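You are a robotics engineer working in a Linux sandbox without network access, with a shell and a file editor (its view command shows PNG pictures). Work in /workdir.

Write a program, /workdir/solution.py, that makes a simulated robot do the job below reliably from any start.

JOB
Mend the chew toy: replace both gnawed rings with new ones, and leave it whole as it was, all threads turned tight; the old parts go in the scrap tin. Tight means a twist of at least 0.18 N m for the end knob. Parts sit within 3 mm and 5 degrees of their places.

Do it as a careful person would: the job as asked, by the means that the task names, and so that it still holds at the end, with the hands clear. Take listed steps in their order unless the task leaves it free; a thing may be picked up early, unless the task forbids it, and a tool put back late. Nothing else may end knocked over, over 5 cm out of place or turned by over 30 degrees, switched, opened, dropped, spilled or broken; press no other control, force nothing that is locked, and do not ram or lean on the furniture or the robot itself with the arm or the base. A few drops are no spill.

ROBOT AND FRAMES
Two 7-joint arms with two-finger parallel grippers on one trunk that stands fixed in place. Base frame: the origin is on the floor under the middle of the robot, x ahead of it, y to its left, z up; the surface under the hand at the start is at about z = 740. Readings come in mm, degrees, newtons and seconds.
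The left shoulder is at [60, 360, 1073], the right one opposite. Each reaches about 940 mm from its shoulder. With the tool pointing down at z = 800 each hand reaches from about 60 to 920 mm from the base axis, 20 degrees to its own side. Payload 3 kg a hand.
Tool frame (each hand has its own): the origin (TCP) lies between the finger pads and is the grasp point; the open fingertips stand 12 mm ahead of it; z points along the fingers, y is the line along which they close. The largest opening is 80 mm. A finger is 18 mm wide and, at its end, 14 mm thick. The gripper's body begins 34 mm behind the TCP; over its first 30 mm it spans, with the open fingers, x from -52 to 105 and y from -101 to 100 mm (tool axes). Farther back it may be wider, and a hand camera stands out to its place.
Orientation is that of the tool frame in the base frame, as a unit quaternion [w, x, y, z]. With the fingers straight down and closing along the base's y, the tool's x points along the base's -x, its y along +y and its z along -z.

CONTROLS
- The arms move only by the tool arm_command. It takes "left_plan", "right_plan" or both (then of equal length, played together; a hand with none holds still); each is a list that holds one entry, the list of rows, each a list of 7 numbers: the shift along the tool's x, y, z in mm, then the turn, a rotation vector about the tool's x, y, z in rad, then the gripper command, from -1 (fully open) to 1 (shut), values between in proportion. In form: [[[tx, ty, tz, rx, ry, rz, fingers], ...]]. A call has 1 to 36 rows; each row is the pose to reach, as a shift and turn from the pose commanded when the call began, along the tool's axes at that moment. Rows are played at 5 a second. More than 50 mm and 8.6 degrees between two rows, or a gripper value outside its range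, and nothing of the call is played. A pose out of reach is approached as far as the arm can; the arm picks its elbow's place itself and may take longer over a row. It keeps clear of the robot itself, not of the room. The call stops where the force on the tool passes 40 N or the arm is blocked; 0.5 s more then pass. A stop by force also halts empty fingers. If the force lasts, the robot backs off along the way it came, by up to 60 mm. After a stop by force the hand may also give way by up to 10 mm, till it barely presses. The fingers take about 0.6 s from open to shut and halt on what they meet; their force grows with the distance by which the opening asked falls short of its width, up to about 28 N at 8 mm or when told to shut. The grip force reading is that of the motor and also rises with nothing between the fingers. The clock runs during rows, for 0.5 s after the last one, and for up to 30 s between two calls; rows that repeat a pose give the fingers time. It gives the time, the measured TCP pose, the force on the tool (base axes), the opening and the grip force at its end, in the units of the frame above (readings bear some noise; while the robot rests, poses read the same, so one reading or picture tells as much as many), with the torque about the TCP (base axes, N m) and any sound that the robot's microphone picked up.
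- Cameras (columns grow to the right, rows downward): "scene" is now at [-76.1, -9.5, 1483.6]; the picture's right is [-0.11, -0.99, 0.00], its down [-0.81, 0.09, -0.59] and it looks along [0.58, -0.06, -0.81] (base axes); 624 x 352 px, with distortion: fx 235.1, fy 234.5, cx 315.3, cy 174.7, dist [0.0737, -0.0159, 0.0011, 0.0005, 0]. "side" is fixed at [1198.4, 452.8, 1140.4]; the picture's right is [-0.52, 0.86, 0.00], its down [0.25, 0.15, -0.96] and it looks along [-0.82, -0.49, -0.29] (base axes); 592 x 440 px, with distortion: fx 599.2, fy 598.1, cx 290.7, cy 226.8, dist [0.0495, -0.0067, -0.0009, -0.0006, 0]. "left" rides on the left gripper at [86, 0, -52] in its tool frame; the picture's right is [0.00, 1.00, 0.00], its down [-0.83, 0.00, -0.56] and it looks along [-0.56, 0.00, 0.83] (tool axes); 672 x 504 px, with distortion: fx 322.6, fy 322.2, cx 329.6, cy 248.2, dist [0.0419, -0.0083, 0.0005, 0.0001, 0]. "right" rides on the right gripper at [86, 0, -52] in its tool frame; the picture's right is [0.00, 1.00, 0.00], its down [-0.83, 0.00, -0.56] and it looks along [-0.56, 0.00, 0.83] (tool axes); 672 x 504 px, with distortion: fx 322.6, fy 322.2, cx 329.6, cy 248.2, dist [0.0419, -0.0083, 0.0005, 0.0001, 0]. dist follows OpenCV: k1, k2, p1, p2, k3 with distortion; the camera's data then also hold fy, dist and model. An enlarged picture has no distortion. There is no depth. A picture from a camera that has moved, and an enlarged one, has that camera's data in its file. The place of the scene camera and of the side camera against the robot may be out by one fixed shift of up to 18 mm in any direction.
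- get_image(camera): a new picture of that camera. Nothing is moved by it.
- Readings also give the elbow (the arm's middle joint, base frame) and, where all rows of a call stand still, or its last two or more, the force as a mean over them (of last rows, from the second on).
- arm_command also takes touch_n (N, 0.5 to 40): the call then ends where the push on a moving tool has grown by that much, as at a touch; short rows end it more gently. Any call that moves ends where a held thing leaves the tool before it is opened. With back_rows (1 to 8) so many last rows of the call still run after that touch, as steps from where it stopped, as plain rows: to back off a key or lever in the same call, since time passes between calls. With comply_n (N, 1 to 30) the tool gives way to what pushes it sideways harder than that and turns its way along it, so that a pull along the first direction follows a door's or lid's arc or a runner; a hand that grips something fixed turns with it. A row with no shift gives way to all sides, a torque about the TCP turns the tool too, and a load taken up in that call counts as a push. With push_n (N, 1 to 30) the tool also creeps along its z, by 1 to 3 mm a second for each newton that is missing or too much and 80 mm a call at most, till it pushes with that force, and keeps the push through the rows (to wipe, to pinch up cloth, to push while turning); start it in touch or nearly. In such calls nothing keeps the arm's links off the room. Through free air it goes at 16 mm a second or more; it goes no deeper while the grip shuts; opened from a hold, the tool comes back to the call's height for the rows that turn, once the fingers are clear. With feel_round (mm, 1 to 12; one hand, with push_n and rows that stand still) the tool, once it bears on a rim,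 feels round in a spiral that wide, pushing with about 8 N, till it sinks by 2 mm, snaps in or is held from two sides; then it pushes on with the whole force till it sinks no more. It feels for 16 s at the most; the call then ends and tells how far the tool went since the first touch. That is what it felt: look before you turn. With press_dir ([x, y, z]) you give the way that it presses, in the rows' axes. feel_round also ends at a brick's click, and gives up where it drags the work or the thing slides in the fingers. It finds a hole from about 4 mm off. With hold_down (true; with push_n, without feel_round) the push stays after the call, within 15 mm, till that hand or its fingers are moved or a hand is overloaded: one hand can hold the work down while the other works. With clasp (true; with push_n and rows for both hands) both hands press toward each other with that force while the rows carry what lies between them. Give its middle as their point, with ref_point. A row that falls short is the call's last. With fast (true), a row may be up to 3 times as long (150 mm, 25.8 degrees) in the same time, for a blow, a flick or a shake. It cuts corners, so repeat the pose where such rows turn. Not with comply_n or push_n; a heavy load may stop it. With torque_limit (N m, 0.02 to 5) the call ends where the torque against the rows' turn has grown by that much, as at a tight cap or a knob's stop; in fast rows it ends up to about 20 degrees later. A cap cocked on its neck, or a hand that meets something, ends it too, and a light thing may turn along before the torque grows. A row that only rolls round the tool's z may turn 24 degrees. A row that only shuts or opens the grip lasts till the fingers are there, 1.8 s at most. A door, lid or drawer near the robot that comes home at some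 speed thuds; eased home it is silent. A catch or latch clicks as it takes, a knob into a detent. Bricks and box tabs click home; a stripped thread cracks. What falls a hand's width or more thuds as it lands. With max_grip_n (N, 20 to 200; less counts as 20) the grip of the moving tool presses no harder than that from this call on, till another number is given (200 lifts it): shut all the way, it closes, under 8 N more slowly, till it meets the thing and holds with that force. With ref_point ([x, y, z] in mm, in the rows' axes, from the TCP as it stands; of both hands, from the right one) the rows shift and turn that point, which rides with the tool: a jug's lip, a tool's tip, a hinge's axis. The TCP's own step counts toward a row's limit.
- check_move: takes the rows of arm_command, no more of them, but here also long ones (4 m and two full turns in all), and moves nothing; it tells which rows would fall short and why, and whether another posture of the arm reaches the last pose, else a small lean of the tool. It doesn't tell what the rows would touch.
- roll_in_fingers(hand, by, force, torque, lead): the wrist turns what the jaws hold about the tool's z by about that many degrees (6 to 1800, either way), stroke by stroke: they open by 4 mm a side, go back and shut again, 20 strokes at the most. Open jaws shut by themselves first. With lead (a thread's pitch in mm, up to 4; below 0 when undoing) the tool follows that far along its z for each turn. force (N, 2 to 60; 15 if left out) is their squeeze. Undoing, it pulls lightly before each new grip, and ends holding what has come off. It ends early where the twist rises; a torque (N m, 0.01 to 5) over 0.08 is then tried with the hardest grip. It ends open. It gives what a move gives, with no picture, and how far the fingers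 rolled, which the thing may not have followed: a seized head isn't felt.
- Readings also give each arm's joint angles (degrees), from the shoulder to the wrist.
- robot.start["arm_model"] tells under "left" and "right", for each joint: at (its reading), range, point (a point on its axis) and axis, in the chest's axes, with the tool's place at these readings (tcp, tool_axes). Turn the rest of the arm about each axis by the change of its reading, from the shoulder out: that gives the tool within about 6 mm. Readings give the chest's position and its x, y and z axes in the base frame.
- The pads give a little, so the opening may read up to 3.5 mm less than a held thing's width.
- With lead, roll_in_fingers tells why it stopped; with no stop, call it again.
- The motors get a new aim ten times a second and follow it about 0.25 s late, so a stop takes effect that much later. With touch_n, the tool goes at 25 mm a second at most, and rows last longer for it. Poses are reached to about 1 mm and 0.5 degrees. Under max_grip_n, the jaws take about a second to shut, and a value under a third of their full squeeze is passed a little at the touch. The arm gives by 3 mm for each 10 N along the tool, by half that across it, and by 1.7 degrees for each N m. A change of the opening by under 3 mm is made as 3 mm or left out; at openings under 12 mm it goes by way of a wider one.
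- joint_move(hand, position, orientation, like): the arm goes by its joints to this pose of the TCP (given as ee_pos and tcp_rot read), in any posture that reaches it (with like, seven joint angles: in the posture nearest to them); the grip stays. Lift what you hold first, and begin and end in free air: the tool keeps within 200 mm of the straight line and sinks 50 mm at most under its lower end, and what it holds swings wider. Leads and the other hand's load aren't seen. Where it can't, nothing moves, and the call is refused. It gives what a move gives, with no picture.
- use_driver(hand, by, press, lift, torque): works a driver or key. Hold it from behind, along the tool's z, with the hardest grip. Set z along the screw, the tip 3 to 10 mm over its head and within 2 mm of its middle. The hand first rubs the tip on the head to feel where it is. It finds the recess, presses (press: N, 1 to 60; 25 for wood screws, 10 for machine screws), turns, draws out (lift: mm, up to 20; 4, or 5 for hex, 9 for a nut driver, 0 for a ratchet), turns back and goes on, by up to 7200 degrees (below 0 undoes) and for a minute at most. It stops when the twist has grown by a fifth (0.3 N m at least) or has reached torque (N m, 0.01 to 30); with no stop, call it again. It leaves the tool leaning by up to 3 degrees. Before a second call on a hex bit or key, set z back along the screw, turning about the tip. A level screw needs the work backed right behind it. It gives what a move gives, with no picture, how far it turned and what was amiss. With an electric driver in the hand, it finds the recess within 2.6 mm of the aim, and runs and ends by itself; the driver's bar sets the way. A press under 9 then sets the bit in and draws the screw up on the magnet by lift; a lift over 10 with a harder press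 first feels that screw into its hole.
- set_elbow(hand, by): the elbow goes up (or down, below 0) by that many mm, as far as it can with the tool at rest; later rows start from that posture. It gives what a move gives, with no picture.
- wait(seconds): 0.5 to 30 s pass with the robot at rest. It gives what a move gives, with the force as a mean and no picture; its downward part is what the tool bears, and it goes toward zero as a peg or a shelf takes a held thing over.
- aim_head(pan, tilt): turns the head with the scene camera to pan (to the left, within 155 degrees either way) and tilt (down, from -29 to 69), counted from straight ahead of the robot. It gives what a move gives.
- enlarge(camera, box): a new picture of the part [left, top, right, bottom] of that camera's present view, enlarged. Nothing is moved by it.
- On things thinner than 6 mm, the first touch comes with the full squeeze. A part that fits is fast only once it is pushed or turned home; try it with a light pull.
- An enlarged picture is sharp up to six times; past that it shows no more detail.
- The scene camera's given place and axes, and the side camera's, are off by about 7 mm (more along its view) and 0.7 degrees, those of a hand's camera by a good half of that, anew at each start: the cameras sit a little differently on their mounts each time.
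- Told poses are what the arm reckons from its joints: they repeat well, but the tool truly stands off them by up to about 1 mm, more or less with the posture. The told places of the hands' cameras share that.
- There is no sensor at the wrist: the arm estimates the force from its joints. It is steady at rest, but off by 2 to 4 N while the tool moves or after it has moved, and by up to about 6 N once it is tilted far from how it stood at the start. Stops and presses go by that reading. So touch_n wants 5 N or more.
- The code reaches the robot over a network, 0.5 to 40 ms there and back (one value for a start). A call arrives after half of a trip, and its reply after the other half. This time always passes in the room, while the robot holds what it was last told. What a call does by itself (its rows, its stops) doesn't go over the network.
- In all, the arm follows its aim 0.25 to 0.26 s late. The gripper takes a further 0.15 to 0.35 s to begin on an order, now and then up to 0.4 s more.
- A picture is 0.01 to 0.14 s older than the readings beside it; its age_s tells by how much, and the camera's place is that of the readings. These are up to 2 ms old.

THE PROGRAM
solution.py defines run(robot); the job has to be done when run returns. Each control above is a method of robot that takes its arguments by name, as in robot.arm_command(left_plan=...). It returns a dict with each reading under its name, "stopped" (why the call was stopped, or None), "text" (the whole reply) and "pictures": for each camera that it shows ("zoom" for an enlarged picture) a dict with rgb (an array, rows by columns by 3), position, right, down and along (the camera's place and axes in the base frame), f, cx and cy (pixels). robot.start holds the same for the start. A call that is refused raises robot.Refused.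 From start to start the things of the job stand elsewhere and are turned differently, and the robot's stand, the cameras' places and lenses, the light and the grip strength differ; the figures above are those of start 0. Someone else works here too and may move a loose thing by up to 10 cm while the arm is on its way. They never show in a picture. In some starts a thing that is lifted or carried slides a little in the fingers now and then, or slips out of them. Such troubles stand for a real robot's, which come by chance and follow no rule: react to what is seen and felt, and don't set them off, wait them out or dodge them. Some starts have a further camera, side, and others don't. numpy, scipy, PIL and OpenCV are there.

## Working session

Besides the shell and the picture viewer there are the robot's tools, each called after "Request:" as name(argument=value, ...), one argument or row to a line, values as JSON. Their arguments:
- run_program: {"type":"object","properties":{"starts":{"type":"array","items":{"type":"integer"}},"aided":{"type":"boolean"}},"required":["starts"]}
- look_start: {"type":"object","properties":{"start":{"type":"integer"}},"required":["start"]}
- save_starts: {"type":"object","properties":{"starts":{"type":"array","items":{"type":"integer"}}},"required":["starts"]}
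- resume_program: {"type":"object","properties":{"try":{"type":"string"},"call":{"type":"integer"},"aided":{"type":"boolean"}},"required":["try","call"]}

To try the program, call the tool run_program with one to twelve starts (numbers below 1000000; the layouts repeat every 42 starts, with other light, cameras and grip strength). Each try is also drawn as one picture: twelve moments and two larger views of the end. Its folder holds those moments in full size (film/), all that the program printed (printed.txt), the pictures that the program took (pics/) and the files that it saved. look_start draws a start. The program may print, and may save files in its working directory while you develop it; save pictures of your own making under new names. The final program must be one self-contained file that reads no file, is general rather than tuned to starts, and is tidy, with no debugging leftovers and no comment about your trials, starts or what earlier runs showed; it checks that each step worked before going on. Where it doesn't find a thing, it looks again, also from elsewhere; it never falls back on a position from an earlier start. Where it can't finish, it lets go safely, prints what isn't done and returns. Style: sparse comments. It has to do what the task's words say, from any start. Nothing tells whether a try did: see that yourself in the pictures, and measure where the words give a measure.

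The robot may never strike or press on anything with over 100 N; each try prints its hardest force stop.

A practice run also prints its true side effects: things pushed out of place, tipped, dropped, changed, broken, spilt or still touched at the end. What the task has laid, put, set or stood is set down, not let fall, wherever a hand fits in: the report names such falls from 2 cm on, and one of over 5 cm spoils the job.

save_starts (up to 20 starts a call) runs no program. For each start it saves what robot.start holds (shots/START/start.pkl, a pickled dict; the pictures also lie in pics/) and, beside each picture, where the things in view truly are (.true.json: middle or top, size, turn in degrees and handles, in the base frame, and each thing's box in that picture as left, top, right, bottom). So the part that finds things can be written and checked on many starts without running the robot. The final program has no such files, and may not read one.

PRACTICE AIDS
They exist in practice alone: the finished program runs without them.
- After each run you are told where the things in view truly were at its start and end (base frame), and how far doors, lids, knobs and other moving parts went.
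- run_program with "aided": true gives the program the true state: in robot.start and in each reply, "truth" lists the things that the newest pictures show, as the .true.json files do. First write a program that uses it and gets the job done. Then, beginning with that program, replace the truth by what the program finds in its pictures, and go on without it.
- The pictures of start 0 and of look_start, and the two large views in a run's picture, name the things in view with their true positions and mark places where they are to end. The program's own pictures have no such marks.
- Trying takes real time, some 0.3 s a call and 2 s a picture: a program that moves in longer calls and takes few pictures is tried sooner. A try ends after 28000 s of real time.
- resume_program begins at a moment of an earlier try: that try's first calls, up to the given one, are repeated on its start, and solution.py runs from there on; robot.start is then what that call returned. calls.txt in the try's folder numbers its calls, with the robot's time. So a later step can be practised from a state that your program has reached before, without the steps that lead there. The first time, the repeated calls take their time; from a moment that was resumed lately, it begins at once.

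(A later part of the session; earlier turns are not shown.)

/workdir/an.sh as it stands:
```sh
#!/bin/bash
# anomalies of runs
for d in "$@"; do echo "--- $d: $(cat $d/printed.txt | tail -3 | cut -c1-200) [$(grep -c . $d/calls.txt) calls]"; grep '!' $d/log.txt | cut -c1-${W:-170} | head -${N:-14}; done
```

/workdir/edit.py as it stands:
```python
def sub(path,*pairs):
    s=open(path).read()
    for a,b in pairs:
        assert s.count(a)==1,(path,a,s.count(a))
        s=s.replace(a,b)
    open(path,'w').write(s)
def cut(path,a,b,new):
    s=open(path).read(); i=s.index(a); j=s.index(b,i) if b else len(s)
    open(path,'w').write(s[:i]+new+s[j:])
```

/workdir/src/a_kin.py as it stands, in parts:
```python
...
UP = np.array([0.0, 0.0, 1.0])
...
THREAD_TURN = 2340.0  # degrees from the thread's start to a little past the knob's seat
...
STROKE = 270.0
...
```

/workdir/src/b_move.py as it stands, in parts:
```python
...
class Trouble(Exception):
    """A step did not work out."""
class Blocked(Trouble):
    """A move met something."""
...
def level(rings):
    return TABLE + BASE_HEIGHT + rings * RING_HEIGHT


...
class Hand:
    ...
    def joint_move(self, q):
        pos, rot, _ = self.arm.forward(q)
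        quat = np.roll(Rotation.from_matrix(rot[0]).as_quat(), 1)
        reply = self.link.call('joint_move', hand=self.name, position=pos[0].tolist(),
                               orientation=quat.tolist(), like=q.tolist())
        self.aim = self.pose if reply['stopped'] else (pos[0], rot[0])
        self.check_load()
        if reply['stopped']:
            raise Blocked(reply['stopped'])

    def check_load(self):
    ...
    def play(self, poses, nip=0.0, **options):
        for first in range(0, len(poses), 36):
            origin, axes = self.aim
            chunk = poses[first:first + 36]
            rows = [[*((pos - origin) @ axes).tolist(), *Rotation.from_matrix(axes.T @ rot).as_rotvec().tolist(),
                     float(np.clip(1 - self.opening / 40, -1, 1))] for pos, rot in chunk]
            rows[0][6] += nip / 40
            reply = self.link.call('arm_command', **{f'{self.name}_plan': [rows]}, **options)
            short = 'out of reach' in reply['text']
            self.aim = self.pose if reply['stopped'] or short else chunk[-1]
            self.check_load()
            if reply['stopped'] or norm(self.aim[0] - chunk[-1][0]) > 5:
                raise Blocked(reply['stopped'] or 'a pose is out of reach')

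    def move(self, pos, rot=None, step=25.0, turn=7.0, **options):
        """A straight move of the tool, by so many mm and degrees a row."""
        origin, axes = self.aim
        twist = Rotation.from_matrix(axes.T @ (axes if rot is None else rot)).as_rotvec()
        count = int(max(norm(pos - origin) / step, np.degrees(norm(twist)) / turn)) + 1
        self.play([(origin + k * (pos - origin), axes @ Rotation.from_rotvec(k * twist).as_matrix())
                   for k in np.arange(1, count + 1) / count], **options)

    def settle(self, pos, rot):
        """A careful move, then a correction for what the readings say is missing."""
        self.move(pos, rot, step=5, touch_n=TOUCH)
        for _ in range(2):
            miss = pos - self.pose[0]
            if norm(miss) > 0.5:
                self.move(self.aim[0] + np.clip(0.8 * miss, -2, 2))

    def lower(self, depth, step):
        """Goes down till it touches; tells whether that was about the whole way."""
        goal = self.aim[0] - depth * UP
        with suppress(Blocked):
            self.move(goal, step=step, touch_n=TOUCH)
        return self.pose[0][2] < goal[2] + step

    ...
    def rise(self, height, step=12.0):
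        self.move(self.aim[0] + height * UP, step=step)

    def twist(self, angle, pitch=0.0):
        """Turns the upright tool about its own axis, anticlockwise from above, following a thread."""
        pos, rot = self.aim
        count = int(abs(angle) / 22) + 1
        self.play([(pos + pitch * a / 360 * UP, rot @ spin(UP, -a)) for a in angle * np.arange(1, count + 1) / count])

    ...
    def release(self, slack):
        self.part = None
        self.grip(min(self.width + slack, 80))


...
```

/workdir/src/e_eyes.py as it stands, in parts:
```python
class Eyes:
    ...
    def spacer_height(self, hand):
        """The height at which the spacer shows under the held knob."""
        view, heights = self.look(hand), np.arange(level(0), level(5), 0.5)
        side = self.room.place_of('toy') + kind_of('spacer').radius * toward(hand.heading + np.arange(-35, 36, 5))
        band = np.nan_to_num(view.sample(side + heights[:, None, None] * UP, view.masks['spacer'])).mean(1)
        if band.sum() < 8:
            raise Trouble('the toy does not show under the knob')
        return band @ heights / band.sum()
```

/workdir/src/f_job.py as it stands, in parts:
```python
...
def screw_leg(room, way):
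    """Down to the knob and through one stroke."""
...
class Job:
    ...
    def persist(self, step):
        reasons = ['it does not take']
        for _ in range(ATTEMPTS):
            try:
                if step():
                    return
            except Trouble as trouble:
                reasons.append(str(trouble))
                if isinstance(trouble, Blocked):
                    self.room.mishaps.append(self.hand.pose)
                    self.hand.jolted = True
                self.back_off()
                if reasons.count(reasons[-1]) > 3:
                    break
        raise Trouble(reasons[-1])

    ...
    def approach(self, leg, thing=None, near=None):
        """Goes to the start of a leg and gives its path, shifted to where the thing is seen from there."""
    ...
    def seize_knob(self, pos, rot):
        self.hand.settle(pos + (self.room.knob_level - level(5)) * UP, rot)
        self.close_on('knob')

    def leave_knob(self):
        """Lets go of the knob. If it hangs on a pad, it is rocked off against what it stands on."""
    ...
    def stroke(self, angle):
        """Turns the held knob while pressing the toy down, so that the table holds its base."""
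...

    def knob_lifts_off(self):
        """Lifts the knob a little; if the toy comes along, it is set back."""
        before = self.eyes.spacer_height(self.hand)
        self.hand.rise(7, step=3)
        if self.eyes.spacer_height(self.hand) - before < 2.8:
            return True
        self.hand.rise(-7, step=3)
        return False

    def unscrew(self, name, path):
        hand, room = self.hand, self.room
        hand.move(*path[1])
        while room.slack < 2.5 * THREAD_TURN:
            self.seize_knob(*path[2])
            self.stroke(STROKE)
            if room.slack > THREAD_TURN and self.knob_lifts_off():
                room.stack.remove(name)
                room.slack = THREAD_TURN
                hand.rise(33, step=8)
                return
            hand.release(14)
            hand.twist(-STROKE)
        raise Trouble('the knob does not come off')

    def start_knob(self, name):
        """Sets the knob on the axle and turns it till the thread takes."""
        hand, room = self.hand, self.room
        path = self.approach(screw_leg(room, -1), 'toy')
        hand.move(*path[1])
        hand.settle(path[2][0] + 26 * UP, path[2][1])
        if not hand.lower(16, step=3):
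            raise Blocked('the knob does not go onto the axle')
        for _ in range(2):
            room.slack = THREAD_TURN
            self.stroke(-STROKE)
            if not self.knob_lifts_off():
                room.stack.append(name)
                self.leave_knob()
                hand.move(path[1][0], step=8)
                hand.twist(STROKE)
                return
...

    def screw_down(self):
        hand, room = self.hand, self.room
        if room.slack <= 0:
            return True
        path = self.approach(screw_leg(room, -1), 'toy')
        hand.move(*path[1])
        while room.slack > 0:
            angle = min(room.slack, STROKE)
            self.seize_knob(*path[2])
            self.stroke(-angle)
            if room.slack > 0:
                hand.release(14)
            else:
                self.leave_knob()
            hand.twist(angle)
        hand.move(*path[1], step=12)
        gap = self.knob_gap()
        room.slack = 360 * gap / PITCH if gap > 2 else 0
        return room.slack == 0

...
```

```bash
cd /workdir && grep -v twist runs/078_start110/log.txt | cut -c1-230 | head -50; W=150 N=8 ./an.sh runs/078_start10* runs/078_start111
```

```text
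0 == survey t 0 [ 506.8  295.6 1103.8] 80.0
7    leaflet 1.00 [ 513.2 -135.9   -6.5]
8 !  posture off by 13 [ 15.8  -1.8   5.4 111.9  24.8  75.2  73.7] [2.7, -1.9, 18.4, 111.9, 25.1, 75.3, 73.2]
9    adjusted [ 516.9 -137.3   -6.2] 0.37 [array([ 512.1, -135. ,   -6. ])]
9    sights toy [('1.00', [592.0, 104.0, -0.0])]
9    sights tin [('1.00', [357.0, 46.0, 174.0])]
9    sights treat [('1.00', [763.0, -93.0, 0.0]), ('1.00', [527.0, -57.0, -0.0])]
12    adjusted [ 516.9 -137.3   -6.2] 0.37 [array([ 512.1, -135. ,   -6. ])]
12    sights toy [('1.00', [592.0, 104.0, 0.0])]
12    sights tin [('0.80', [372.0, 43.0, 174.0])]
12    sights treat [('1.00', [763.0, -94.0, -0.0]), ('0.95', [528.0, -58.0, -0.0])]
12    survey {'toy': array([592.5, 104.4]), 'treat 1': array([527., -57.]), 'treat 2': array([762.8, -93.2])} [357.3  46.3 174.4] 1962
12 == bring knob table t 14.4
19    note toy True 1.00 [592.7 104.4   0. ] chew t [592, 104, 797] y-165 t0
19       at left [548.3 113.8 906.9] heading -12 clear [162.4]
23       grip left knob 56.7 25.2
108    band 810.4 [592.4 104.8 866.5] chew t [593, 105, 797] y-150 t0 | end kn [593, 104, 866] y105 t0
109 !  slide knob arm_command [ 0.7  0.8 -0.5  0. ] [-0.4 -0.1 -9.2  0. ]
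110    band 811.1 [593.  104.6 874.2] chew t [593, 105, 797] y-150 t0 | end kn [593, 105, 865] y104 t0
111 !  moved chew toy axle [593.0, 105.0, 797.0] [593.0, 104.0, 830.0] arm_command ['take', 'unscrew', 'rise', 'move']
112 !  moved chew toy axle [593.0, 104.0, 830.0] [735.0, 95.0, 797.0] arm_command ['bring', 'park', 'approach', 'carry']
112 !  slide knob arm_command [ 0.5  0.5 -9.4  0. ] [ 1.2 -0.5  6.1  0. ]
112 !  # arm_command | stopped in row 10 (left hand): the force on the tool passed its limit at 43 N (the readings are from after the stop); the commanded pose is now the measured one | []
112 !! TROUBLE in carry : stopped in row 10 (left hand): the force on the tool passed its limit at 43 N (the readings are from after the stop); the commanded pose is now the measured one < carry play
112 == back_off t 163.7 [736.3  95.1 858.9] 56.7
112 == bring knob table t 163.7
113 !  moved chew toy axle [735.0, 95.0, 797.0] [711.0, 3.0, 797.0] arm_command ['bring', 'park', 'approach', 'carry']
113 !  slide knob arm_command [ 1.2 -0.5  6.1  0. ] [ 0.3 -0.6 18.9  0. ]
113 !  # arm_command | stopped in row 8 (left hand): the force on the tool passed its limit at 56 N (the readings are from after the stop); the commanded pose is now the measured one | []
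113 !! TROUBLE in carry : stopped in row 8 (left hand): the force on the tool passed its limit at 56 N (the readings are from after the stop); the commanded pose is now the measured one < carry play
113 == back_off t 167.4 [711.2   3.4 846.1] 56.1
113 == bring knob table t 167.4
114 !  moved chew toy axle [711.0, 3.0, 797.0] [706.0, -29.0, 797.0] arm_command ['bring', 'park', 'approach', 'carry']
114 !  # arm_command | stopped in row 5 (left hand): the force on the tool passed its limit at 47 N (the readings are from after the stop); the commanded pose is now the measured one | []
114 !! TROUBLE in carry : stopped in row 5 (left hand): the force on the tool passed its limit at 47 N (the readings are from after the stop); the commanded pose is now the measured one < carry play
114 == back_off t 170.6 [705.1 -29.1 845.9] 56.1
114 == bring knob table t 170.6
115 !  moved chew toy axle [706.0, -29.0, 797.0] [687.0, -40.0, 797.0] arm_command ['bring', 'park', 'approach', 'carry']
115 !  # arm_command | stopped in row 6 (left hand): the force on the tool passed its limit at 54 N (the readings are from after the stop); the commanded pose is now the measured one | []
115 !! TROUBLE in carry : stopped in row 6 (left hand): the force on the tool passed its limit at 54 N (the readings are from after the stop); the commanded pose is now the measured one < carry play
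115 == back_off t 173.8 [686.  -40.2 846.3] 56.1
115 == bring knob table t 173.8
116 !  moved chew toy axle [687.0, -40.0, 797.0] [673.0, -49.0, 797.0] arm_command ['bring', 'park', 'approach', 'carry']
116 !  # arm_command | stopped in row 5 (left hand): the force on the tool passed its limit at 64 N (the readings are from after the stop); the commanded pose is now the measured one | []
116 !! TROUBLE in carry : stopped in row 5 (left hand): the force on the tool passed its limit at 64 N (the readings are from after the stop); the commanded pose is now the measured one < carry play
116 == back_off t 176.9 [672.3 -49.5 846.1] 56.1
116 == bring knob table t 176.9
117 !  moved chew toy axle [673.0, -49.0, 797.0] [666.0, -54.0, 797.0] arm_command ['bring', 'park', 'approach', 'carry']
117 !  # arm_command | stopped in row 4 (left hand): the force on the tool passed its limit at 48 N (the readings are from after the stop); the commanded pose is now the measured one | []
117 !! TROUBLE in carry : stopped in row 4 (left hand): the force on the tool passed its limit at 48 N (the readings are from after the stop); the commanded pose is now the measured one < carry play
--- runs/078_start100: The chew toy is mended. [437 calls]
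229 !  slack 52.0 0.2
--- runs/078_start101: The chew toy is mended. [449 calls]
--- runs/078_start102: The chew toy is mended. [408 calls]
247 !  # arm_command | stopped in row 4 (left hand): the force on the tool changed by as much as was asked; the commanded pose now lies on the row's l
--- runs/078_start103: The chew toy is mended. [460 calls]
198 !  slide gnawed 1 arm_command [ 3.4 -1.2 -9.7  0. ] [ -0.5  -0.9 -12.   13. ]
247 !  # arm_command | stopped in row 4 (left hand): the force on the tool changed by as much as was asked; the commanded pose now lies on the row's l
--- runs/078_start104: The chew toy is mended. [427 calls]
154 !  slide gnawed 2 arm_command [  3.2   0.9 -10.1   0. ] [ 0.5  0.7 -9.9 12. ]
--- runs/078_start105: The chew toy is mended. [439 calls]
101 !  slide knob arm_command [ 1.1  1.4 -1.6  0. ] [-1.   0.5 -0.4  0. ]
182 !  slide gnawed 1 arm_command [ 1.   0.5 -9.8  0. ] [-1.6  0.  -9.5 12. ]
--- runs/078_start106: The chew toy is mended. [455 calls]
162 !  slide gnawed 2 arm_command [ 3.2 -0.  -9.5  0. ] [  0.4   0.  -10.3  12. ]
--- runs/078_start107: The chew toy is mended. [442 calls]
--- runs/078_start108: The chew toy is mended. [472 calls]
203 !  slide gnawed 1 arm_command [ 2.9 -0.2 -9.4  0. ] [  2.5  -0.1 -14.8   4. ]
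204 !  slide gnawed 1 arm_command [  2.5  -0.1 -14.8   4. ] [ -1.7  -0.3 -15.5  17. ]
207 !  # arm_command | stopped in row 5 (left hand): the held thing left the tool; the commanded pose is now the measured one | []
207 !  slack 37.7 0.1
208 !! TROUBLE in check_load : the part left the fingers < check_load
212 !  note gnawed 1 False 0.99 0.99 0.29  gnawed [355, -14, 751] y-134 t0 | gnawed [354, 46, 751] y135 t0
--- runs/078_start109: The chew toy is mended. [433 calls]
141 !  # arm_command | stopped in row 6 (left hand): the held thing left the tool; the commanded pose is now the measured one | []
141 !  slack 47.8 0.1
142 !! TROUBLE in check_load : the part left the fingers < check_load
218 !  slide spacer arm_command [ 3.   0.6 -9.1  0. ] [  2.9   0.2 -13.6   3. ]
--- runs/078_start111: The chew toy is mended. [437 calls]
9 !  posture off by 17 [ -3.7   2.7  27.3 107.1  23.5  74.6  76.5] [13.3, 2.4, 9.9, 107.2, 24.4, 74.8, 76.0]
112 !  slide knob arm_command [ 0.1  0.1 -1.   0. ] [ 0.3  0.3 -7.6  0. ]
118 !  # arm_command | stopped in row 10 (left hand): the force on the tool changed by as much as was asked; the commanded pose now lies on the row's 
```

View /workdir/runs/078_start110/film.png

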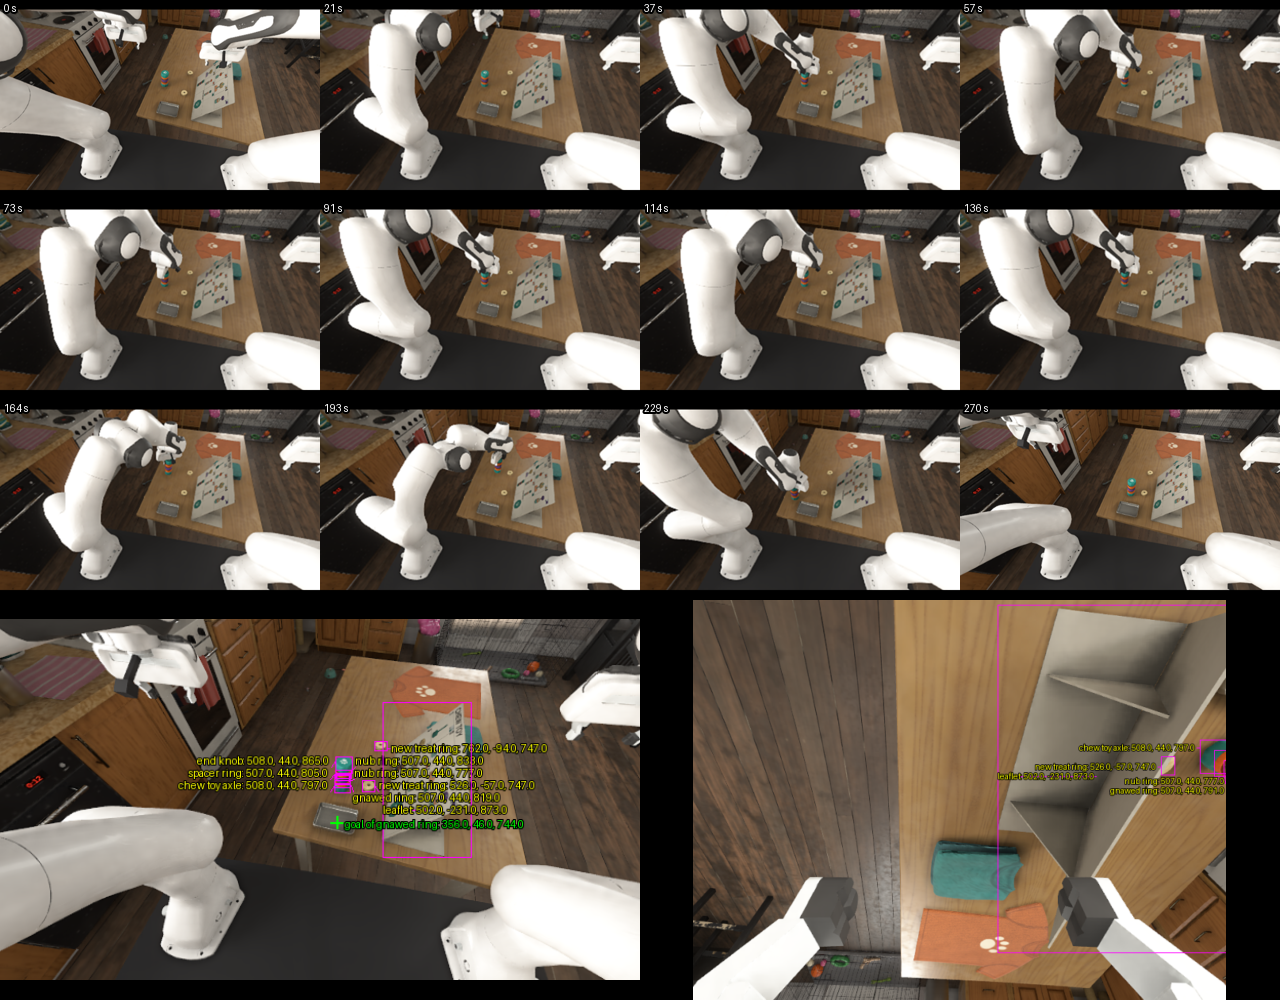

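```bash
cd /workdir && for d in runs/04[69]_* runs/053_* runs/07[128]_*; do n=$(sed '/bring nub 2/q' $d/log.txt | grep -c band); m=$(grep -c band $d/log.txt); t=$(grep TROUBLE $d/log.txt | sed 's/.*TROUBLE in \([a-z_]*\) :.*/\1/' | sort | uniq -c | tr -s ' \n' ' '); [ "$n" != 2 -o "$m" != 4 -o -n "$t" ] && echo "$(basename $d) bands $n $m $t"; done; grep -E '^(9[5-9]|10[0-9]) ' runs/078_start110/log.txt | cut -c1-200; grep twist runs/078_start110/log.txt | head -9 | cut -c1-170; cat runs/04[69]_*/log.txt runs/053_*/log.txt runs/07[128]_*/log.txt | grep 'slide knob' | grep -v '^1[1-4][0-9] .*18\.\|^11[2-9].* 6.1' | cut -c1-110
```

```text
046_start17 bands 2 4  1 check_load 
046_start19 bands 2 4  1 check_load 
049_start21 bands 2 4  3 bring 1 check_load 
049_start23 bands 2 2  1 persist 
049_start24 bands 2 4  1 check_load 
049_start26 bands 2 4  1 check_load 
049_start30 bands 2 4  2 check_load 
053_start23 bands 2 4  3 check_load 
053_start24 bands 2 2  4 close_on 1 persist 2 recover 1 ring_offset 
053_start31 bands 2 4  1 approach 
071_start24 bands 2 2  3 bring 4 close_on 1 persist 
071_start25 bands 2 4  3 check_load 
071_start40 bands 2 4  1 bring 
072_start24 bands 2 2  4 bring 4 close_on 1 persist 
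078_start108 bands 2 4  1 check_load 
078_start109 bands 2 4  1 check_load 
078_start110 bands 2 2  32 carry 2 persist 
97       twist 266.0 T -0.13 F [-2.3  2.7 10.9] p [593.9 104.2 866.1] aim [592.5 104.5 860.2]
106       twist 266.0 T -0.11 F [1.1 1.  9.7] p [594.5 104.6 865.7] aim [592.6 104.7 861.1]
108    band 810.4 [592.4 104.8 866.5] chew t [593, 105, 797] y-150 t0 | end kn [593, 104, 866] y105 t0
109 !  slide knob arm_command [ 0.7  0.8 -0.5  0. ] [-0.4 -0.1 -9.2  0. ]
28       twist 266.0 T 0.0 F [-3.   0.2 13.1] p [593.2 103.2 858.3] aim [592.2 104.5 851.3]
37       twist 266.0 T -0.25 F [-0.2  2.   9.1] p [593.6 103.6 859.4] aim [592.4 104.4 853.5]
49       twist 266.0 T -0.09 F [-1.4  0.3 12.8] p [592.9 104.4 859.5] aim [591.9 104.7 853. ]
58       twist 266.0 T -0.01 F [ 0.   2.3 10.2] p [594.4 104.4 861.4] aim [592.6 104.8 855.5]
68       twist 266.0 T -0.14 F [-0.4  0.4 11.5] p [593.3 103.9 862.9] aim [592.  104.5 856.8]
77       twist 266.0 T -0.03 F [ 2.5 -3.2  9.3] p [593.8 103.4 864. ] aim [592.5 104.9 857.8]
88       twist 266.0 T -0.13 F [ 0.6 -0.8 10.4] p [593.1 104.3 865. ] aim [591.8 105.1 858.8]
97       twist 266.0 T -0.13 F [-2.3  2.7 10.9] p [593.9 104.2 866.1] aim [592.5 104.5 860.2]
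106       twist 266.0 T -0.11 F [1.1 1.  9.7] p [594.5 104.6 865.7] aim [592.6 104.7 861.1]
125 !  slide knob arm_command [-0.4 -0.1 -0.5  0. ] [  0.7  -0.5 -16.1   0. ]
149 !  slide knob arm_command [-1.  -0.5 -8.4 90. ] [-8.2 -0.5  0.1  0. ]
287 !  slide knob joint_move [ 0.3 -0.2 -1.6  0. ] [ 0.6  0.2 -1.3 24. ]
289 !  slide knob joint_move [ 0.6  0.2 -1.3 24. ] [ 0.3 -0.2 -1.8  0. ]
125 !  slide knob arm_command [ 2.2 -0.9 -1.   0. ] [ 0.6  1.2 -1.2  0. ]
368 !  slide knob arm_command [ -2.3  -0.1  -8.3 149. ] [ 5.7  0.4 -6.3 93. ]
400 !  slide knob arm_command [  2.3  -0.6 -14.7  91. ] [-14.7  -0.6  -1.7   1. ]
60 !  slide knob arm_command [ 2.4 -0.2 -2.5  0. ] [ 0.7  1.8 -2.7  0. ]
95 !  slide knob arm_command [ 2.2  0.2 -1.1  0. ] [-0.   2.1 -1.2  0. ]
120 !  slide knob arm_command [ 2.1 -0.3 -1.4  0. ] [ 0.4  1.9 -0.8  0. ]
313 !  slide knob arm_command [-1.5  1.2 -1.1  0. ] [ 1.   0.6 -1.1  0. ]
357 !  slide knob arm_command [-0.4  1.3 -2.8  0. ] [ 2.1  0.4 -2.6  0. ]
383 !  slide knob arm_command [-0.2  1.7 -1.7  0. ] [ 2.1  0.7 -2.5  0. ]
408 !  slide knob arm_command [-1.2  1.7 -2.7  0. ] [ 1.3  0.4 -2.4  0. ]
422 !  slide knob arm_command [ 0.4  1.7 -1.8  0. ] [ 1.5 -1.1 -2.2  0. ]
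101 !  slide knob arm_command [ 1.1  1.4 -1.6  0. ] [-1.   0.5 -0.4  0. ]
109 !  slide knob arm_command [ 0.7  0.8 -0.5  0. ] [-0.4 -0.1 -9.2  0. ]
112 !  slide knob arm_command [ 0.1  0.1 -1.   0. ] [ 0.3  0.3 -7.6  0. ]
```

```bash
cd /workdir && cat > /tmp/e.py <<'EOF'
from edit import *
cut('src/f_job.py',"    def knob_lifts_off(self):","    def screw_down(self):",'''    def knob_lifts_off(self):
        """Lifts the knob in stages, since it may slide in the fingers; if the toy comes along, it is set back."""
        hand, room = self.hand, self.room
        z, seen = hand.aim[0][2], [self.eyes.spacer_height(hand)]
        room.stack.remove('knob')
        for height in (7, 14, 19):
            hand.rise(height, step=height / 2.5)
            seen.append(self.eyes.spacer_height(hand))
            if seen[-1] - seen[-2] > 0.4 * height:
                room.stack.append('knob')
                hand.lower(hand.aim[0][2] - z, step=3)
                return False
        room.slack = THREAD_TURN
        return True

    def unscrew(self, name, path):
        hand, room = self.hand, self.room
        hand.move(*path[1])
        while room.slack < 2.5 * THREAD_TURN:
            self.seize_knob(*path[2])
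            self.stroke(STROKE)
            if room.slack > THREAD_TURN and self.knob_lifts_off():
                return
            hand.release(14)
            hand.twist(-STROKE)
        raise Trouble(f'the {name} does not come off')

    def start_knob(self, name):
        """Sets the knob on the axle and turns it so that the thread takes."""
        hand, room = self.hand, self.room
        path = self.approach(screw_leg(room, -1), 'toy')
        hand.move(*path[1])
        hand.settle(path[2][0] + 26 * UP, path[2][1])
        if not hand.lower(16, step=3):
            raise Blocked('the knob does not go onto the axle')
        room.stack.append(name)
        room.slack = THREAD_TURN
        self.stroke(-STROKE)
        if self.knob_lifts_off():
            raise Blocked('the thread does not take')
        self.leave_knob()
        hand.move(path[1][0], step=8)
        hand.twist(STROKE)

''')
EOF
cat edit.py; PYTHONPATH=. python3 /tmp/e.py && grep -n "def screw_down" -B6 -A3 src/f_job.py; cat ex/res.py; ls runs/078_start110/*.pkl
```

```text
def sub(path,*pairs):
    s=open(path).read()
    for a,b in pairs:
        assert s.count(a)==1,(path,a,s.count(a))
        s=s.replace(a,b)
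    open(path,'w').write(s)
def cut(path,a,b,new):
    s=open(path).read(); i=s.index(a); j=s.index(b,i) if b else len(s)
    open(path,'w').write(s[:i]+new+s[j:])
422-        if self.knob_lifts_off():
423-            raise Blocked('the thread does not take')
424-        self.leave_knob()
425-        hand.move(path[1][0], step=8)
426-        hand.twist(STROKE)
427-
428:    def screw_down(self):
429-        hand, room = self.hand, self.room
430-        if room.slack <= 0:
431-            return True

def TWEAK(s): pass
def _resumed(s,robot):
    import pickle
    step,room,lenses,name,hands=pickle.load(open(STATE,'rb'))
    s.link,s.room=Link(robot),Room(); vars(s.room).update(room); s.hands=[]
    for h,a in hands:
        H=Hand.__new__(Hand); H.arm=Arm.__new__(Arm); vars(H).update(h,link=s.link,room=s.room); vars(H.arm).update(a); s.hands.append(H)
    s.hands[0].other,s.hands[1].other=s.hands[::-1]; s.hand=s.hands[HANDS.index(name)]
    s.eyes=Eyes(s.link,s.room); s.eyes.lenses=lenses
    D.update(job=s,hands=s.hands,step=step,n=int(STATE.split('_')[-1][:-4]))
    for H in s.hands: H.aim=H.pose; H.opening=H.opening if H.part else H.width
    TWEAK(s)
    all_steps=list(Job.steps(s)); s.steps=lambda:all_steps[step:]
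Job.__init__=_resumed
runs/078_start110/state_0.pkl
runs/078_start110/state_12.pkl
runs/078_start110/state_127.pkl
```

```bash
cd /workdir && cat > /tmp/e.py <<'EOF'
from edit import *
sub('src/b_move.py',("""                raise Blocked(reply['stopped'] or 'a pose is out of reach')
""","""                raise Blocked(f'the {self.name} hand met something' if reply['stopped'] else 'a pose is out of reach')
"""),("""            raise Blocked(reply['stopped'])
""","""            raise Blocked(f'the {self.name} arm met something')
"""))
sub('src/f_job.py',("reasons.count(reasons[-1]) > 3","reasons.count(reasons[-1]) > 4"))
sub('src/e_eyes.py',("np.arange(level(0), level(5), 0.5)","np.arange(level(0), level(6), 0.5)"))
EOF
PYTHONPATH=. python3 /tmp/e.py && awk 'length>120{print FILENAME":"FNR}' src/*.py; ./mk.sh ex/dbg.py && echo built
```

```text
built
```

Request:
run_program(
  starts=[110,112,113,114,115,116,117,118,119,120,121,122],
  aided=true,
)

```text
start 110: the program ran to its end; ended at 669 s after 458 calls; force stops 0; side effects: none; picture: runs/079_start110/film.png
truly, at the start (base frame, mm): chew toy axle middle [592.0, 104.0, 797.0], turned -165.0 degrees; nub ring middle [592.0, 104.0, 777.0], turned -165.0 degrees; new treat ring middle [526.0, -57.0, 747.0], turned -150.0 degrees; spacer ring middle [592.0, 104.0, 805.0], turned -165.0 degrees; new treat ring middle [762.0, -94.0, 747.0], turned 50.0 degrees; nub ring middle [592.0, 104.0, 833.0], turned -165.0 degrees; end knob middle [592.0, 104.0, 855.0], turned -165.0 degrees; gnawed ring middle [592.0, 104.0, 791.0], turned -165.0 degrees; gnawed ring middle [592.0, 104.0, 819.0], turned -165.0 degrees; scrap top [356.0, 46.0, 744.0], turned 174.0 degrees; leaflet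 middle [502.0, -231.0, 873.0], turned 174.0 degrees; scrap tin middle [356.0, 46.0, 751.0], turned 174.0 degrees
truly, at the end (base frame, mm): chew toy axle middle [596.0, 104.0, 797.0], turned -155.0 degrees; nub ring middle [596.0, 104.0, 777.0], turned -156.0 degrees; new treat ring middle [597.0, 104.0, 791.0], turned -134.0 degrees; spacer ring middle [597.0, 105.0, 805.0], turned -135.0 degrees; new treat ring middle [597.0, 105.0, 819.0], turned 95.0 degrees; nub ring middle [596.0, 104.0, 833.0], turned -168.0 degrees; end knob middle [596.0, 104.0, 855.0], turned 144.0 degrees; gnawed ring middle [360.0, 75.0, 751.0], turned -175.0 degrees; gnawed ring middle [354.0, 18.0, 751.0], turned -115.0 degrees; scrap top [356.0, 46.0, 744.0], turned 174.0 degrees; leaflet middle [502.0, -231.0, 873.0], turned 174.0 degrees
The chew toy is mended.

start 112: the program ran to its end; ended at 611 s after 436 calls; force stops 0; side effects: none; picture: runs/079_start112/film.png
truly, at the start (base frame, mm): chew toy axle middle [522.0, -7.0, 797.0], turned 141.0 degrees; nub ring middle [522.0, -7.0, 777.0], turned 141.0 degrees; new treat ring middle [452.0, 91.0, 747.0], turned 164.0 degrees; spacer ring middle [522.0, -7.0, 805.0], turned 141.0 degrees; new treat ring middle [848.0, 13.0, 747.0], turned -18.0 degrees; nub ring middle [522.0, -7.0, 833.0], turned 141.0 degrees; end knob middle [522.0, -7.0, 855.0], turned 141.0 degrees; gnawed ring middle [522.0, -7.0, 791.0], turned 141.0 degrees; gnawed ring middle [522.0, -7.0, 819.0], turned 141.0 degrees; scrap top [303.0, -5.0, 744.0], turned -174.0 degrees; leaflet middle [496.0, -256.0, 873.0], turned -173.0 degrees; folded teal t-shirt middle [863.0, -337.0, 771.0], turned 7.0 degrees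; folded teal t-shirt middle [860.0, -339.0, 750.0], turned 5.0 degrees; scrap tin middle [303.0, -5.0, 751.0], turned -174.0 degrees
truly, at the end (base frame, mm): chew toy axle middle [525.0, -8.0, 797.0], turned 138.0 degrees; nub ring middle [525.0, -9.0, 777.0], turned 137.0 degrees; new treat ring middle [525.0, -8.0, 791.0], turned 132.0 degrees; spacer ring middle [525.0, -8.0, 805.0], turned 67.0 degrees; new treat ring middle [525.0, -9.0, 819.0], turned -162.0 degrees; nub ring middle [525.0, -9.0, 833.0], turned 126.0 degrees; end knob middle [525.0, -8.0, 855.0], turned -121.0 degrees; gnawed ring middle [306.0, -35.0, 751.0], turned 86.0 degrees; gnawed ring middle [301.0, 23.0, 751.0], turned 134.0 degrees; scrap top [303.0, -5.0, 744.0], turned -174.0 degrees; leaflet middle [496.0, -256.0, 873.0], turned -173.0 degrees
The chew toy is mended.

start 113: the program ran to its end; ended at 645 s after 442 calls; force stops 0; side effects: none; picture: runs/079_start113/film.png
truly, at the start (base frame, mm): chew toy axle middle [528.0, 209.0, 797.0], turned -122.0 degrees; nub ring middle [528.0, 209.0, 777.0], turned -122.0 degrees; new treat ring middle [664.0, 161.0, 747.0], turned -175.0 degrees; spacer ring middle [528.0, 209.0, 805.0], turned -122.0 degrees; new treat ring middle [592.0, 133.0, 747.0], turned 162.0 degrees; nub ring middle [528.0, 209.0, 833.0], turned -122.0 degrees; end knob middle [528.0, 209.0, 855.0], turned -122.0 degrees; gnawed ring middle [528.0, 209.0, 791.0], turned -122.0 degrees; gnawed ring middle [528.0, 209.0, 819.0], turned -122.0 degrees; scrap top [371.0, 147.0, 744.0], turned -165.0 degrees; leaflet middle [600.0, -101.0, 873.0], turned -163.0 degrees; scrap tin middle [371.0, 147.0, 751.0], turned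 -165.0 degrees; folded teal t-shirt middle [975.0, -96.0, 771.0], turned 16.0 degrees
truly, at the end (base frame, mm): chew toy axle middle [528.0, 211.0, 797.0], turned -137.0 degrees; nub ring middle [527.0, 212.0, 777.0], turned -136.0 degrees; new treat ring middle [528.0, 211.0, 819.0], turned -144.0 degrees; spacer ring middle [528.0, 211.0, 805.0], turned -73.0 degrees; new treat ring middle [528.0, 212.0, 791.0], turned 165.0 degrees; nub ring middle [528.0, 211.0, 833.0], turned -114.0 degrees; end knob middle [528.0, 211.0, 855.0], turned -37.0 degrees; gnawed ring middle [363.0, 176.0, 751.0], turned -54.0 degrees; gnawed ring middle [378.0, 119.0, 751.0], turned -66.0 degrees; scrap top [371.0, 147.0, 744.0], turned -165.0 degrees
The chew toy is mended.

start 114: the program ran to its end; ended at 631 s after 448 calls; force stops 0; side effects: none; picture: runs/079_start114/film.png
truly, at the start (base frame, mm): chew toy axle middle [504.0, -67.0, 797.0], turned -144.0 degrees; nub ring middle [504.0, -67.0, 777.0], turned -144.0 degrees; new treat ring middle [827.0, 149.0, 747.0], turned 161.0 degrees; spacer ring middle [504.0, -67.0, 805.0], turned -144.0 degrees; new treat ring middle [622.0, -10.0, 747.0], turned 87.0 degrees; nub ring middle [504.0, -67.0, 833.0], turned -144.0 degrees; end knob middle [504.0, -67.0, 855.0], turned -144.0 degrees; gnawed ring middle [504.0, -67.0, 791.0], turned -144.0 degrees; gnawed ring middle [504.0, -67.0, 819.0], turned -144.0 degrees; scrap top [381.0, -17.0, 744.0], turned -171.0 degrees; leaflet middle [587.0, -247.0, 873.0], turned -169.0 degrees; scrap tin middle [381.0, -17.0, 751.0], turned -171.0 degrees
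truly, at the end (base frame, mm): chew toy axle middle [508.0, -66.0, 797.0], turned -140.0 degrees; nub ring middle [508.0, -65.0, 777.0], turned -139.0 degrees; new treat ring middle [508.0, -65.0, 819.0], turned 63.0 degrees; spacer ring middle [508.0, -65.0, 805.0], turned -179.0 degrees; new treat ring middle [508.0, -65.0, 791.0], turned 25.0 degrees; nub ring middle [508.0, -65.0, 833.0], turned -160.0 degrees; end knob middle [508.0, -66.0, 855.0], turned 134.0 degrees; gnawed ring middle [387.0, -44.0, 751.0], turned -132.0 degrees; gnawed ring middle [377.0, 13.0, 751.0], turned -126.0 degrees; scrap top [381.0, -17.0, 744.0], turned -171.0 degrees; leaflet middle [587.0, -247.0, 873.0], turned -169.0 degrees
The chew toy is mended.

start 115: the program ran to its end; ended at 648 s after 443 calls; force stops 0; side effects: none; picture: runs/079_start115/film.png
truly, at the start (base frame, mm): chew toy axle middle [693.0, 91.0, 797.0], turned -173.0 degrees; nub ring middle [693.0, 91.0, 777.0], turned -173.0 degrees; new treat ring middle [702.0, -27.0, 747.0], turned -15.0 degrees; spacer ring middle [693.0, 91.0, 805.0], turned -173.0 degrees; new treat ring middle [732.0, -104.0, 747.0], turned 128.0 degrees; nub ring middle [693.0, 91.0, 833.0], turned -173.0 degrees; end knob middle [693.0, 91.0, 855.0], turned -173.0 degrees; gnawed ring middle [693.0, 91.0, 791.0], turned -173.0 degrees; gnawed ring middle [693.0, 91.0, 819.0], turned -173.0 degrees; scrap top [570.0, -106.0, 744.0], turned -17.0 degrees; leaflet middle [526.0, -343.0, 873.0], turned -171.0 degrees; scrap tin middle [570.0, -106.0, 751.0], turned -17.0 degrees; folded teal t-shirt middle [899.0, -383.0, 771.0], turned 8.0 degrees; folded teal t-shirt middle [896.0, -385.0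, 750.0], turned 5.0 degrees
truly, at the end (base frame, mm): chew toy axle middle [695.0, 90.0, 797.0], turned 176.0 degrees; nub ring middle [695.0, 91.0, 777.0], turned 176.0 degrees; new treat ring middle [695.0, 90.0, 791.0], turned -40.0 degrees; spacer ring middle [695.0, 90.0, 805.0], turned -144.0 degrees; new treat ring middle [695.0, 90.0, 819.0], turned 153.0 degrees; nub ring middle [695.0, 90.0, 833.0], turned 125.0 degrees; end knob middle [695.0, 90.0, 855.0], turned 2.0 degrees; gnawed ring middle [578.0, -80.0, 751.0], turned 129.0 degrees; gnawed ring middle [560.0, -133.0, 751.0], turned 123.0 degrees; scrap top [570.0, -106.0, 744.0], turned -17.0 degrees; leaflet middle [526.0, -343.0, 873.0], turned -171.0 degrees
The chew toy is mended.

start 116: the program ran to its end; ended at 653 s after 462 calls; force stops 0; side effects: none; picture: runs/079_start116/film.png
truly, at the start (base frame, mm): chew toy axle middle [597.0, 108.0, 797.0], turned -146.0 degrees; nub ring middle [597.0, 108.0, 777.0], turned -146.0 degrees; new treat ring middle [827.0, 116.0, 747.0], turned -5.0 degrees; spacer ring middle [597.0, 108.0, 805.0], turned -146.0 degrees; new treat ring middle [700.0, 65.0, 747.0], turned 147.0 degrees; nub ring middle [597.0, 108.0, 833.0], turned -146.0 degrees; end knob middle [597.0, 108.0, 855.0], turned -146.0 degrees; gnawed ring middle [597.0, 108.0, 791.0], turned -146.0 degrees; gnawed ring middle [597.0, 108.0, 819.0], turned -146.0 degrees; scrap top [317.0, 47.0, 744.0], turned -179.0 degrees; leaflet middle [487.0, -178.0, 873.0], turned -169.0 degrees; folded teal t-shirt middle [846.0, -331.0, 771.0], turned 2.0 degrees; scrap tin middle [317.0, 47.0, 751.0], turned -179.0 degrees; folded teal t-shirt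 middle [843.0, -333.0, 750.0], turned 0.0 degrees
truly, at the end (base frame, mm): chew toy axle middle [600.0, 103.0, 797.0], turned -163.0 degrees; nub ring middle [599.0, 103.0, 777.0], turned -164.0 degrees; new treat ring middle [600.0, 103.0, 819.0], turned -83.0 degrees; spacer ring middle [600.0, 103.0, 805.0], turned -133.0 degrees; new treat ring middle [600.0, 103.0, 791.0], turned 91.0 degrees; nub ring middle [600.0, 103.0, 833.0], turned -125.0 degrees; end knob middle [600.0, 103.0, 855.0], turned -36.0 degrees; gnawed ring middle [315.0, 19.0, 751.0], turned -75.0 degrees; gnawed ring middle [315.0, 76.0, 751.0], turned -87.0 degrees; scrap top [317.0, 47.0, 744.0], turned -179.0 degrees; leaflet middle [487.0, -178.0, 873.0], turned -169.0 degrees
The chew toy is mended.

start 117: the program ran to its end; ended at 619 s after 432 calls; force stops 0; side effects: none; picture: runs/079_start117/film.png
truly, at the start (base frame, mm): chew toy axle middle [563.0, -81.0, 797.0], turned -174.0 degrees; nub ring middle [563.0, -81.0, 777.0], turned -174.0 degrees; new treat ring middle [655.0, -150.0, 747.0], turned -116.0 degrees; spacer ring middle [563.0, -81.0, 805.0], turned -174.0 degrees; new treat ring middle [702.0, -47.0, 747.0], turned -102.0 degrees; nub ring middle [563.0, -81.0, 833.0], turned -174.0 degrees; end knob middle [563.0, -81.0, 855.0], turned -174.0 degrees; gnawed ring middle [563.0, -81.0, 791.0], turned -174.0 degrees; gnawed ring middle [563.0, -81.0, 819.0], turned -174.0 degrees; scrap top [316.0, -122.0, 744.0], turned 177.0 degrees; leaflet middle [457.0, -417.0, 873.0], turned -174.0 degrees; folded teal t-shirt middle [815.0, -540.0, 771.0], turned -2.0 degrees; scrap tin middle [316.0, -122.0, 751.0], turned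 177.0 degrees
truly, at the end (base frame, mm): chew toy axle middle [566.0, -80.0, 797.0], turned -179.0 degrees; nub ring middle [565.0, -80.0, 777.0], turned -180.0 degrees; new treat ring middle [565.0, -80.0, 791.0], turned -133.0 degrees; spacer ring middle [565.0, -80.0, 805.0], turned 171.0 degrees; new treat ring middle [565.0, -80.0, 819.0], turned -169.0 degrees; nub ring middle [565.0, -80.0, 833.0], turned -150.0 degrees; end knob middle [566.0, -80.0, 855.0], turned -75.0 degrees; gnawed ring middle [314.0, -150.0, 751.0], turned -166.0 degrees; gnawed ring middle [318.0, -93.0, 751.0], turned -95.0 degrees; scrap top [316.0, -122.0, 744.0], turned 177.0 degrees; leaflet middle [457.0, -417.0, 873.0], turned -174.0 degrees
The chew toy is mended.

start 118: the program ran to its end; ended at 681 s after 467 calls; force stops 0; side effects: none; picture: runs/079_start118/film.png
truly, at the start (base frame, mm): chew toy axle middle [582.0, -77.0, 797.0], turned -116.0 degrees; nub ring middle [582.0, -77.0, 777.0], turned -116.0 degrees; new treat ring middle [747.0, -58.0, 747.0], turned -167.0 degrees; spacer ring middle [582.0, -77.0, 805.0], turned -116.0 degrees; new treat ring middle [532.0, -179.0, 747.0], turned 122.0 degrees; nub ring middle [582.0, -77.0, 833.0], turned -116.0 degrees; end knob middle [582.0, -77.0, 855.0], turned -116.0 degrees; gnawed ring middle [582.0, -77.0, 791.0], turned -116.0 degrees; gnawed ring middle [582.0, -77.0, 819.0], turned -116.0 degrees; scrap top [369.0, -47.0, 744.0], turned 178.0 degrees; leaflet middle [505.0, -334.0, 873.0], turned 175.0 degrees; scrap tin middle [369.0, -47.0, 751.0], turned 178.0 degrees
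truly, at the end (base frame, mm): chew toy axle middle [582.0, -74.0, 797.0], turned -120.0 degrees; nub ring middle [582.0, -73.0, 777.0], turned -120.0 degrees; new treat ring middle [581.0, -74.0, 819.0], turned -150.0 degrees; spacer ring middle [582.0, -73.0, 805.0], turned -90.0 degrees; new treat ring middle [581.0, -74.0, 791.0], turned 59.0 degrees; nub ring middle [582.0, -74.0, 833.0], turned -102.0 degrees; end knob middle [582.0, -74.0, 855.0], turned -8.0 degrees; gnawed ring middle [371.0, -16.0, 751.0], turned -120.0 degrees; gnawed ring middle [368.0, -75.0, 751.0], turned -121.0 degrees; scrap top [369.0, -47.0, 744.0], turned 178.0 degrees; leaflet middle [505.0, -334.0, 873.0], turned 175.0 degrees
The chew toy is mended.

start 119: the program ran to its end; ended at 663 s after 480 calls; force stops 0; side effects: none; picture: runs/079_start119/film.png
truly, at the start (base frame, mm): chew toy axle middle [553.0, -175.0, 797.0], turned 136.0 degrees; nub ring middle [553.0, -175.0, 777.0], turned 136.0 degrees; new treat ring middle [694.0, -134.0, 747.0], turned -95.0 degrees; spacer ring middle [553.0, -175.0, 805.0], turned 136.0 degrees; new treat ring middle [822.0, -191.0, 747.0], turned -129.0 degrees; nub ring middle [553.0, -175.0, 833.0], turned 136.0 degrees; end knob middle [553.0, -175.0, 855.0], turned 136.0 degrees; gnawed ring middle [553.0, -175.0, 791.0], turned 136.0 degrees; gnawed ring middle [553.0, -175.0, 819.0], turned 136.0 degrees; scrap top [332.0, -132.0, 744.0], turned 176.0 degrees; leaflet middle [469.0, -403.0, 873.0], turned -180.0 degrees; scrap tin middle [332.0, -132.0, 751.0], turned 176.0 degrees
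truly, at the end (base frame, mm): chew toy axle middle [556.0, -176.0, 797.0], turned 129.0 degrees; nub ring middle [555.0, -175.0, 777.0], turned 129.0 degrees; new treat ring middle [556.0, -175.0, 791.0], turned -86.0 degrees; spacer ring middle [556.0, -175.0, 805.0], turned 43.0 degrees; new treat ring middle [556.0, -175.0, 819.0], turned 139.0 degrees; nub ring middle [556.0, -175.0, 833.0], turned 156.0 degrees; end knob middle [556.0, -176.0, 855.0], turned -111.0 degrees; gnawed ring middle [335.0, -103.0, 751.0], turned -162.0 degrees; gnawed ring middle [331.0, -161.0, 751.0], turned 125.0 degrees; scrap top [332.0, -132.0, 744.0], turned 176.0 degrees; leaflet middle [469.0, -403.0, 873.0], turned -180.0 degrees
The chew toy is mended.

start 120: the program ran to its end; ended at 694 s after 487 calls; force stops 0; side effects: none; picture: runs/079_start120/film.png
truly, at the start (base frame, mm): chew toy axle middle [637.0, 145.0, 797.0], turned -88.0 degrees; nub ring middle [637.0, 145.0, 777.0], turned -88.0 degrees; new treat ring middle [682.0, 39.0, 747.0], turned -172.0 degrees; spacer ring middle [637.0, 145.0, 805.0], turned -88.0 degrees; new treat ring middle [746.0, 86.0, 747.0], turned -137.0 degrees; nub ring middle [637.0, 145.0, 833.0], turned -88.0 degrees; end knob middle [637.0, 145.0, 855.0], turned -88.0 degrees; gnawed ring middle [637.0, 145.0, 791.0], turned -88.0 degrees; gnawed ring middle [637.0, 145.0, 819.0], turned -88.0 degrees; scrap top [389.0, 103.0, 744.0], turned -171.0 degrees; leaflet middle [572.0, -143.0, 873.0], turned -175.0 degrees; scrap tin middle [389.0, 103.0, 751.0], turned -171.0 degrees
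truly, at the end (base frame, mm): chew toy axle middle [635.0, 147.0, 797.0], turned -99.0 degrees; nub ring middle [634.0, 147.0, 777.0], turned -99.0 degrees; new treat ring middle [635.0, 147.0, 791.0], turned 144.0 degrees; spacer ring middle [635.0, 147.0, 805.0], turned -129.0 degrees; new treat ring middle [635.0, 147.0, 819.0], turned -160.0 degrees; nub ring middle [635.0, 147.0, 833.0], turned -100.0 degrees; end knob middle [635.0, 147.0, 855.0], turned -9.0 degrees; gnawed ring middle [384.0, 133.0, 751.0], turned -18.0 degrees; gnawed ring middle [393.0, 75.0, 751.0], turned -20.0 degrees; scrap top [389.0, 103.0, 744.0], turned -171.0 degrees
The chew toy is mended.

start 121: the program ran to its end; ended at 665 s after 470 calls; force stops 0; side effects: none; picture: runs/079_start121/film.png
truly, at the start (base frame, mm): chew toy axle middle [554.0, 20.0, 797.0], turned 148.0 degrees; nub ring middle [554.0, 20.0, 777.0], turned 148.0 degrees; new treat ring middle [856.0, -105.0, 747.0], turned -45.0 degrees; spacer ring middle [554.0, 20.0, 805.0], turned 148.0 degrees; new treat ring middle [697.0, -36.0, 747.0], turned -99.0 degrees; nub ring middle [554.0, 20.0, 833.0], turned 148.0 degrees; end knob middle [554.0, 20.0, 855.0], turned 148.0 degrees; gnawed ring middle [554.0, 20.0, 791.0], turned 148.0 degrees; gnawed ring middle [554.0, 20.0, 819.0], turned 148.0 degrees; scrap top [402.0, 38.0, 744.0], turned 169.0 degrees; leaflet middle [506.0, -247.0, 873.0], turned -179.0 degrees; scrap tin middle [402.0, 38.0, 751.0], turned 169.0 degrees
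truly, at the end (base frame, mm): chew toy axle middle [556.0, 22.0, 797.0], turned 134.0 degrees; nub ring middle [556.0, 23.0, 777.0], turned 134.0 degrees; new treat ring middle [556.0, 23.0, 819.0], turned -18.0 degrees; spacer ring middle [556.0, 22.0, 805.0], turned -175.0 degrees; new treat ring middle [556.0, 23.0, 791.0], turned -92.0 degrees; nub ring middle [556.0, 23.0, 833.0], turned 152.0 degrees; end knob middle [556.0, 22.0, 855.0], turned -119.0 degrees; gnawed ring middle [407.0, 68.0, 751.0], turned -163.0 degrees; gnawed ring middle [397.0, 9.0, 751.0], turned 175.0 degrees; scrap top [402.0, 38.0, 744.0], turned 169.0 degrees; leaflet middle [506.0, -247.0, 873.0], turned -179.0 degrees
The chew toy is mended.

start 122: the program ran to its end; ended at 648 s after 463 calls; force stops 0; side effects: none; picture: runs/079_start122/film.png
truly, at the start (base frame, mm): chew toy axle middle [601.0, -37.0, 797.0], turned 168.0 degrees; nub ring middle [601.0, -37.0, 777.0], turned 168.0 degrees; new treat ring middle [890.0, -97.0, 747.0], turned -39.0 degrees; spacer ring middle [601.0, -37.0, 805.0], turned 168.0 degrees; new treat ring middle [691.0, 2.0, 747.0], turned -161.0 degrees; nub ring middle [601.0, -37.0, 833.0], turned 168.0 degrees; end knob middle [601.0, -37.0, 855.0], turned 168.0 degrees; gnawed ring middle [601.0, -37.0, 791.0], turned 168.0 degrees; gnawed ring middle [601.0, -37.0, 819.0], turned 168.0 degrees; scrap top [418.0, -26.0, 744.0], turned 173.0 degrees; leaflet middle [557.0, -344.0, 873.0], turned 176.0 degrees; scrap tin middle [418.0, -26.0, 751.0], turned 173.0 degrees
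truly, at the end (base frame, mm): chew toy axle middle [602.0, -37.0, 797.0], turned 163.0 degrees; nub ring middle [602.0, -37.0, 777.0], turned 163.0 degrees; new treat ring middle [602.0, -37.0, 819.0], turned 16.0 degrees; spacer ring middle [602.0, -37.0, 805.0], turned 170.0 degrees; new treat ring middle [601.0, -37.0, 791.0], turned 163.0 degrees; nub ring middle [601.0, -37.0, 833.0], turned 161.0 degrees; end knob middle [602.0, -37.0, 855.0], turned -33.0 degrees; gnawed ring middle [415.0, -55.0, 751.0], turned -131.0 degrees; gnawed ring middle [421.0, 5.0, 751.0], turned -145.0 degrees; scrap top [418.0, -26.0, 744.0], turned 173.0 degrees; leaflet middle [557.0, -344.0, 873.0], turned 176.0 degrees
The chew toy is mended.
```

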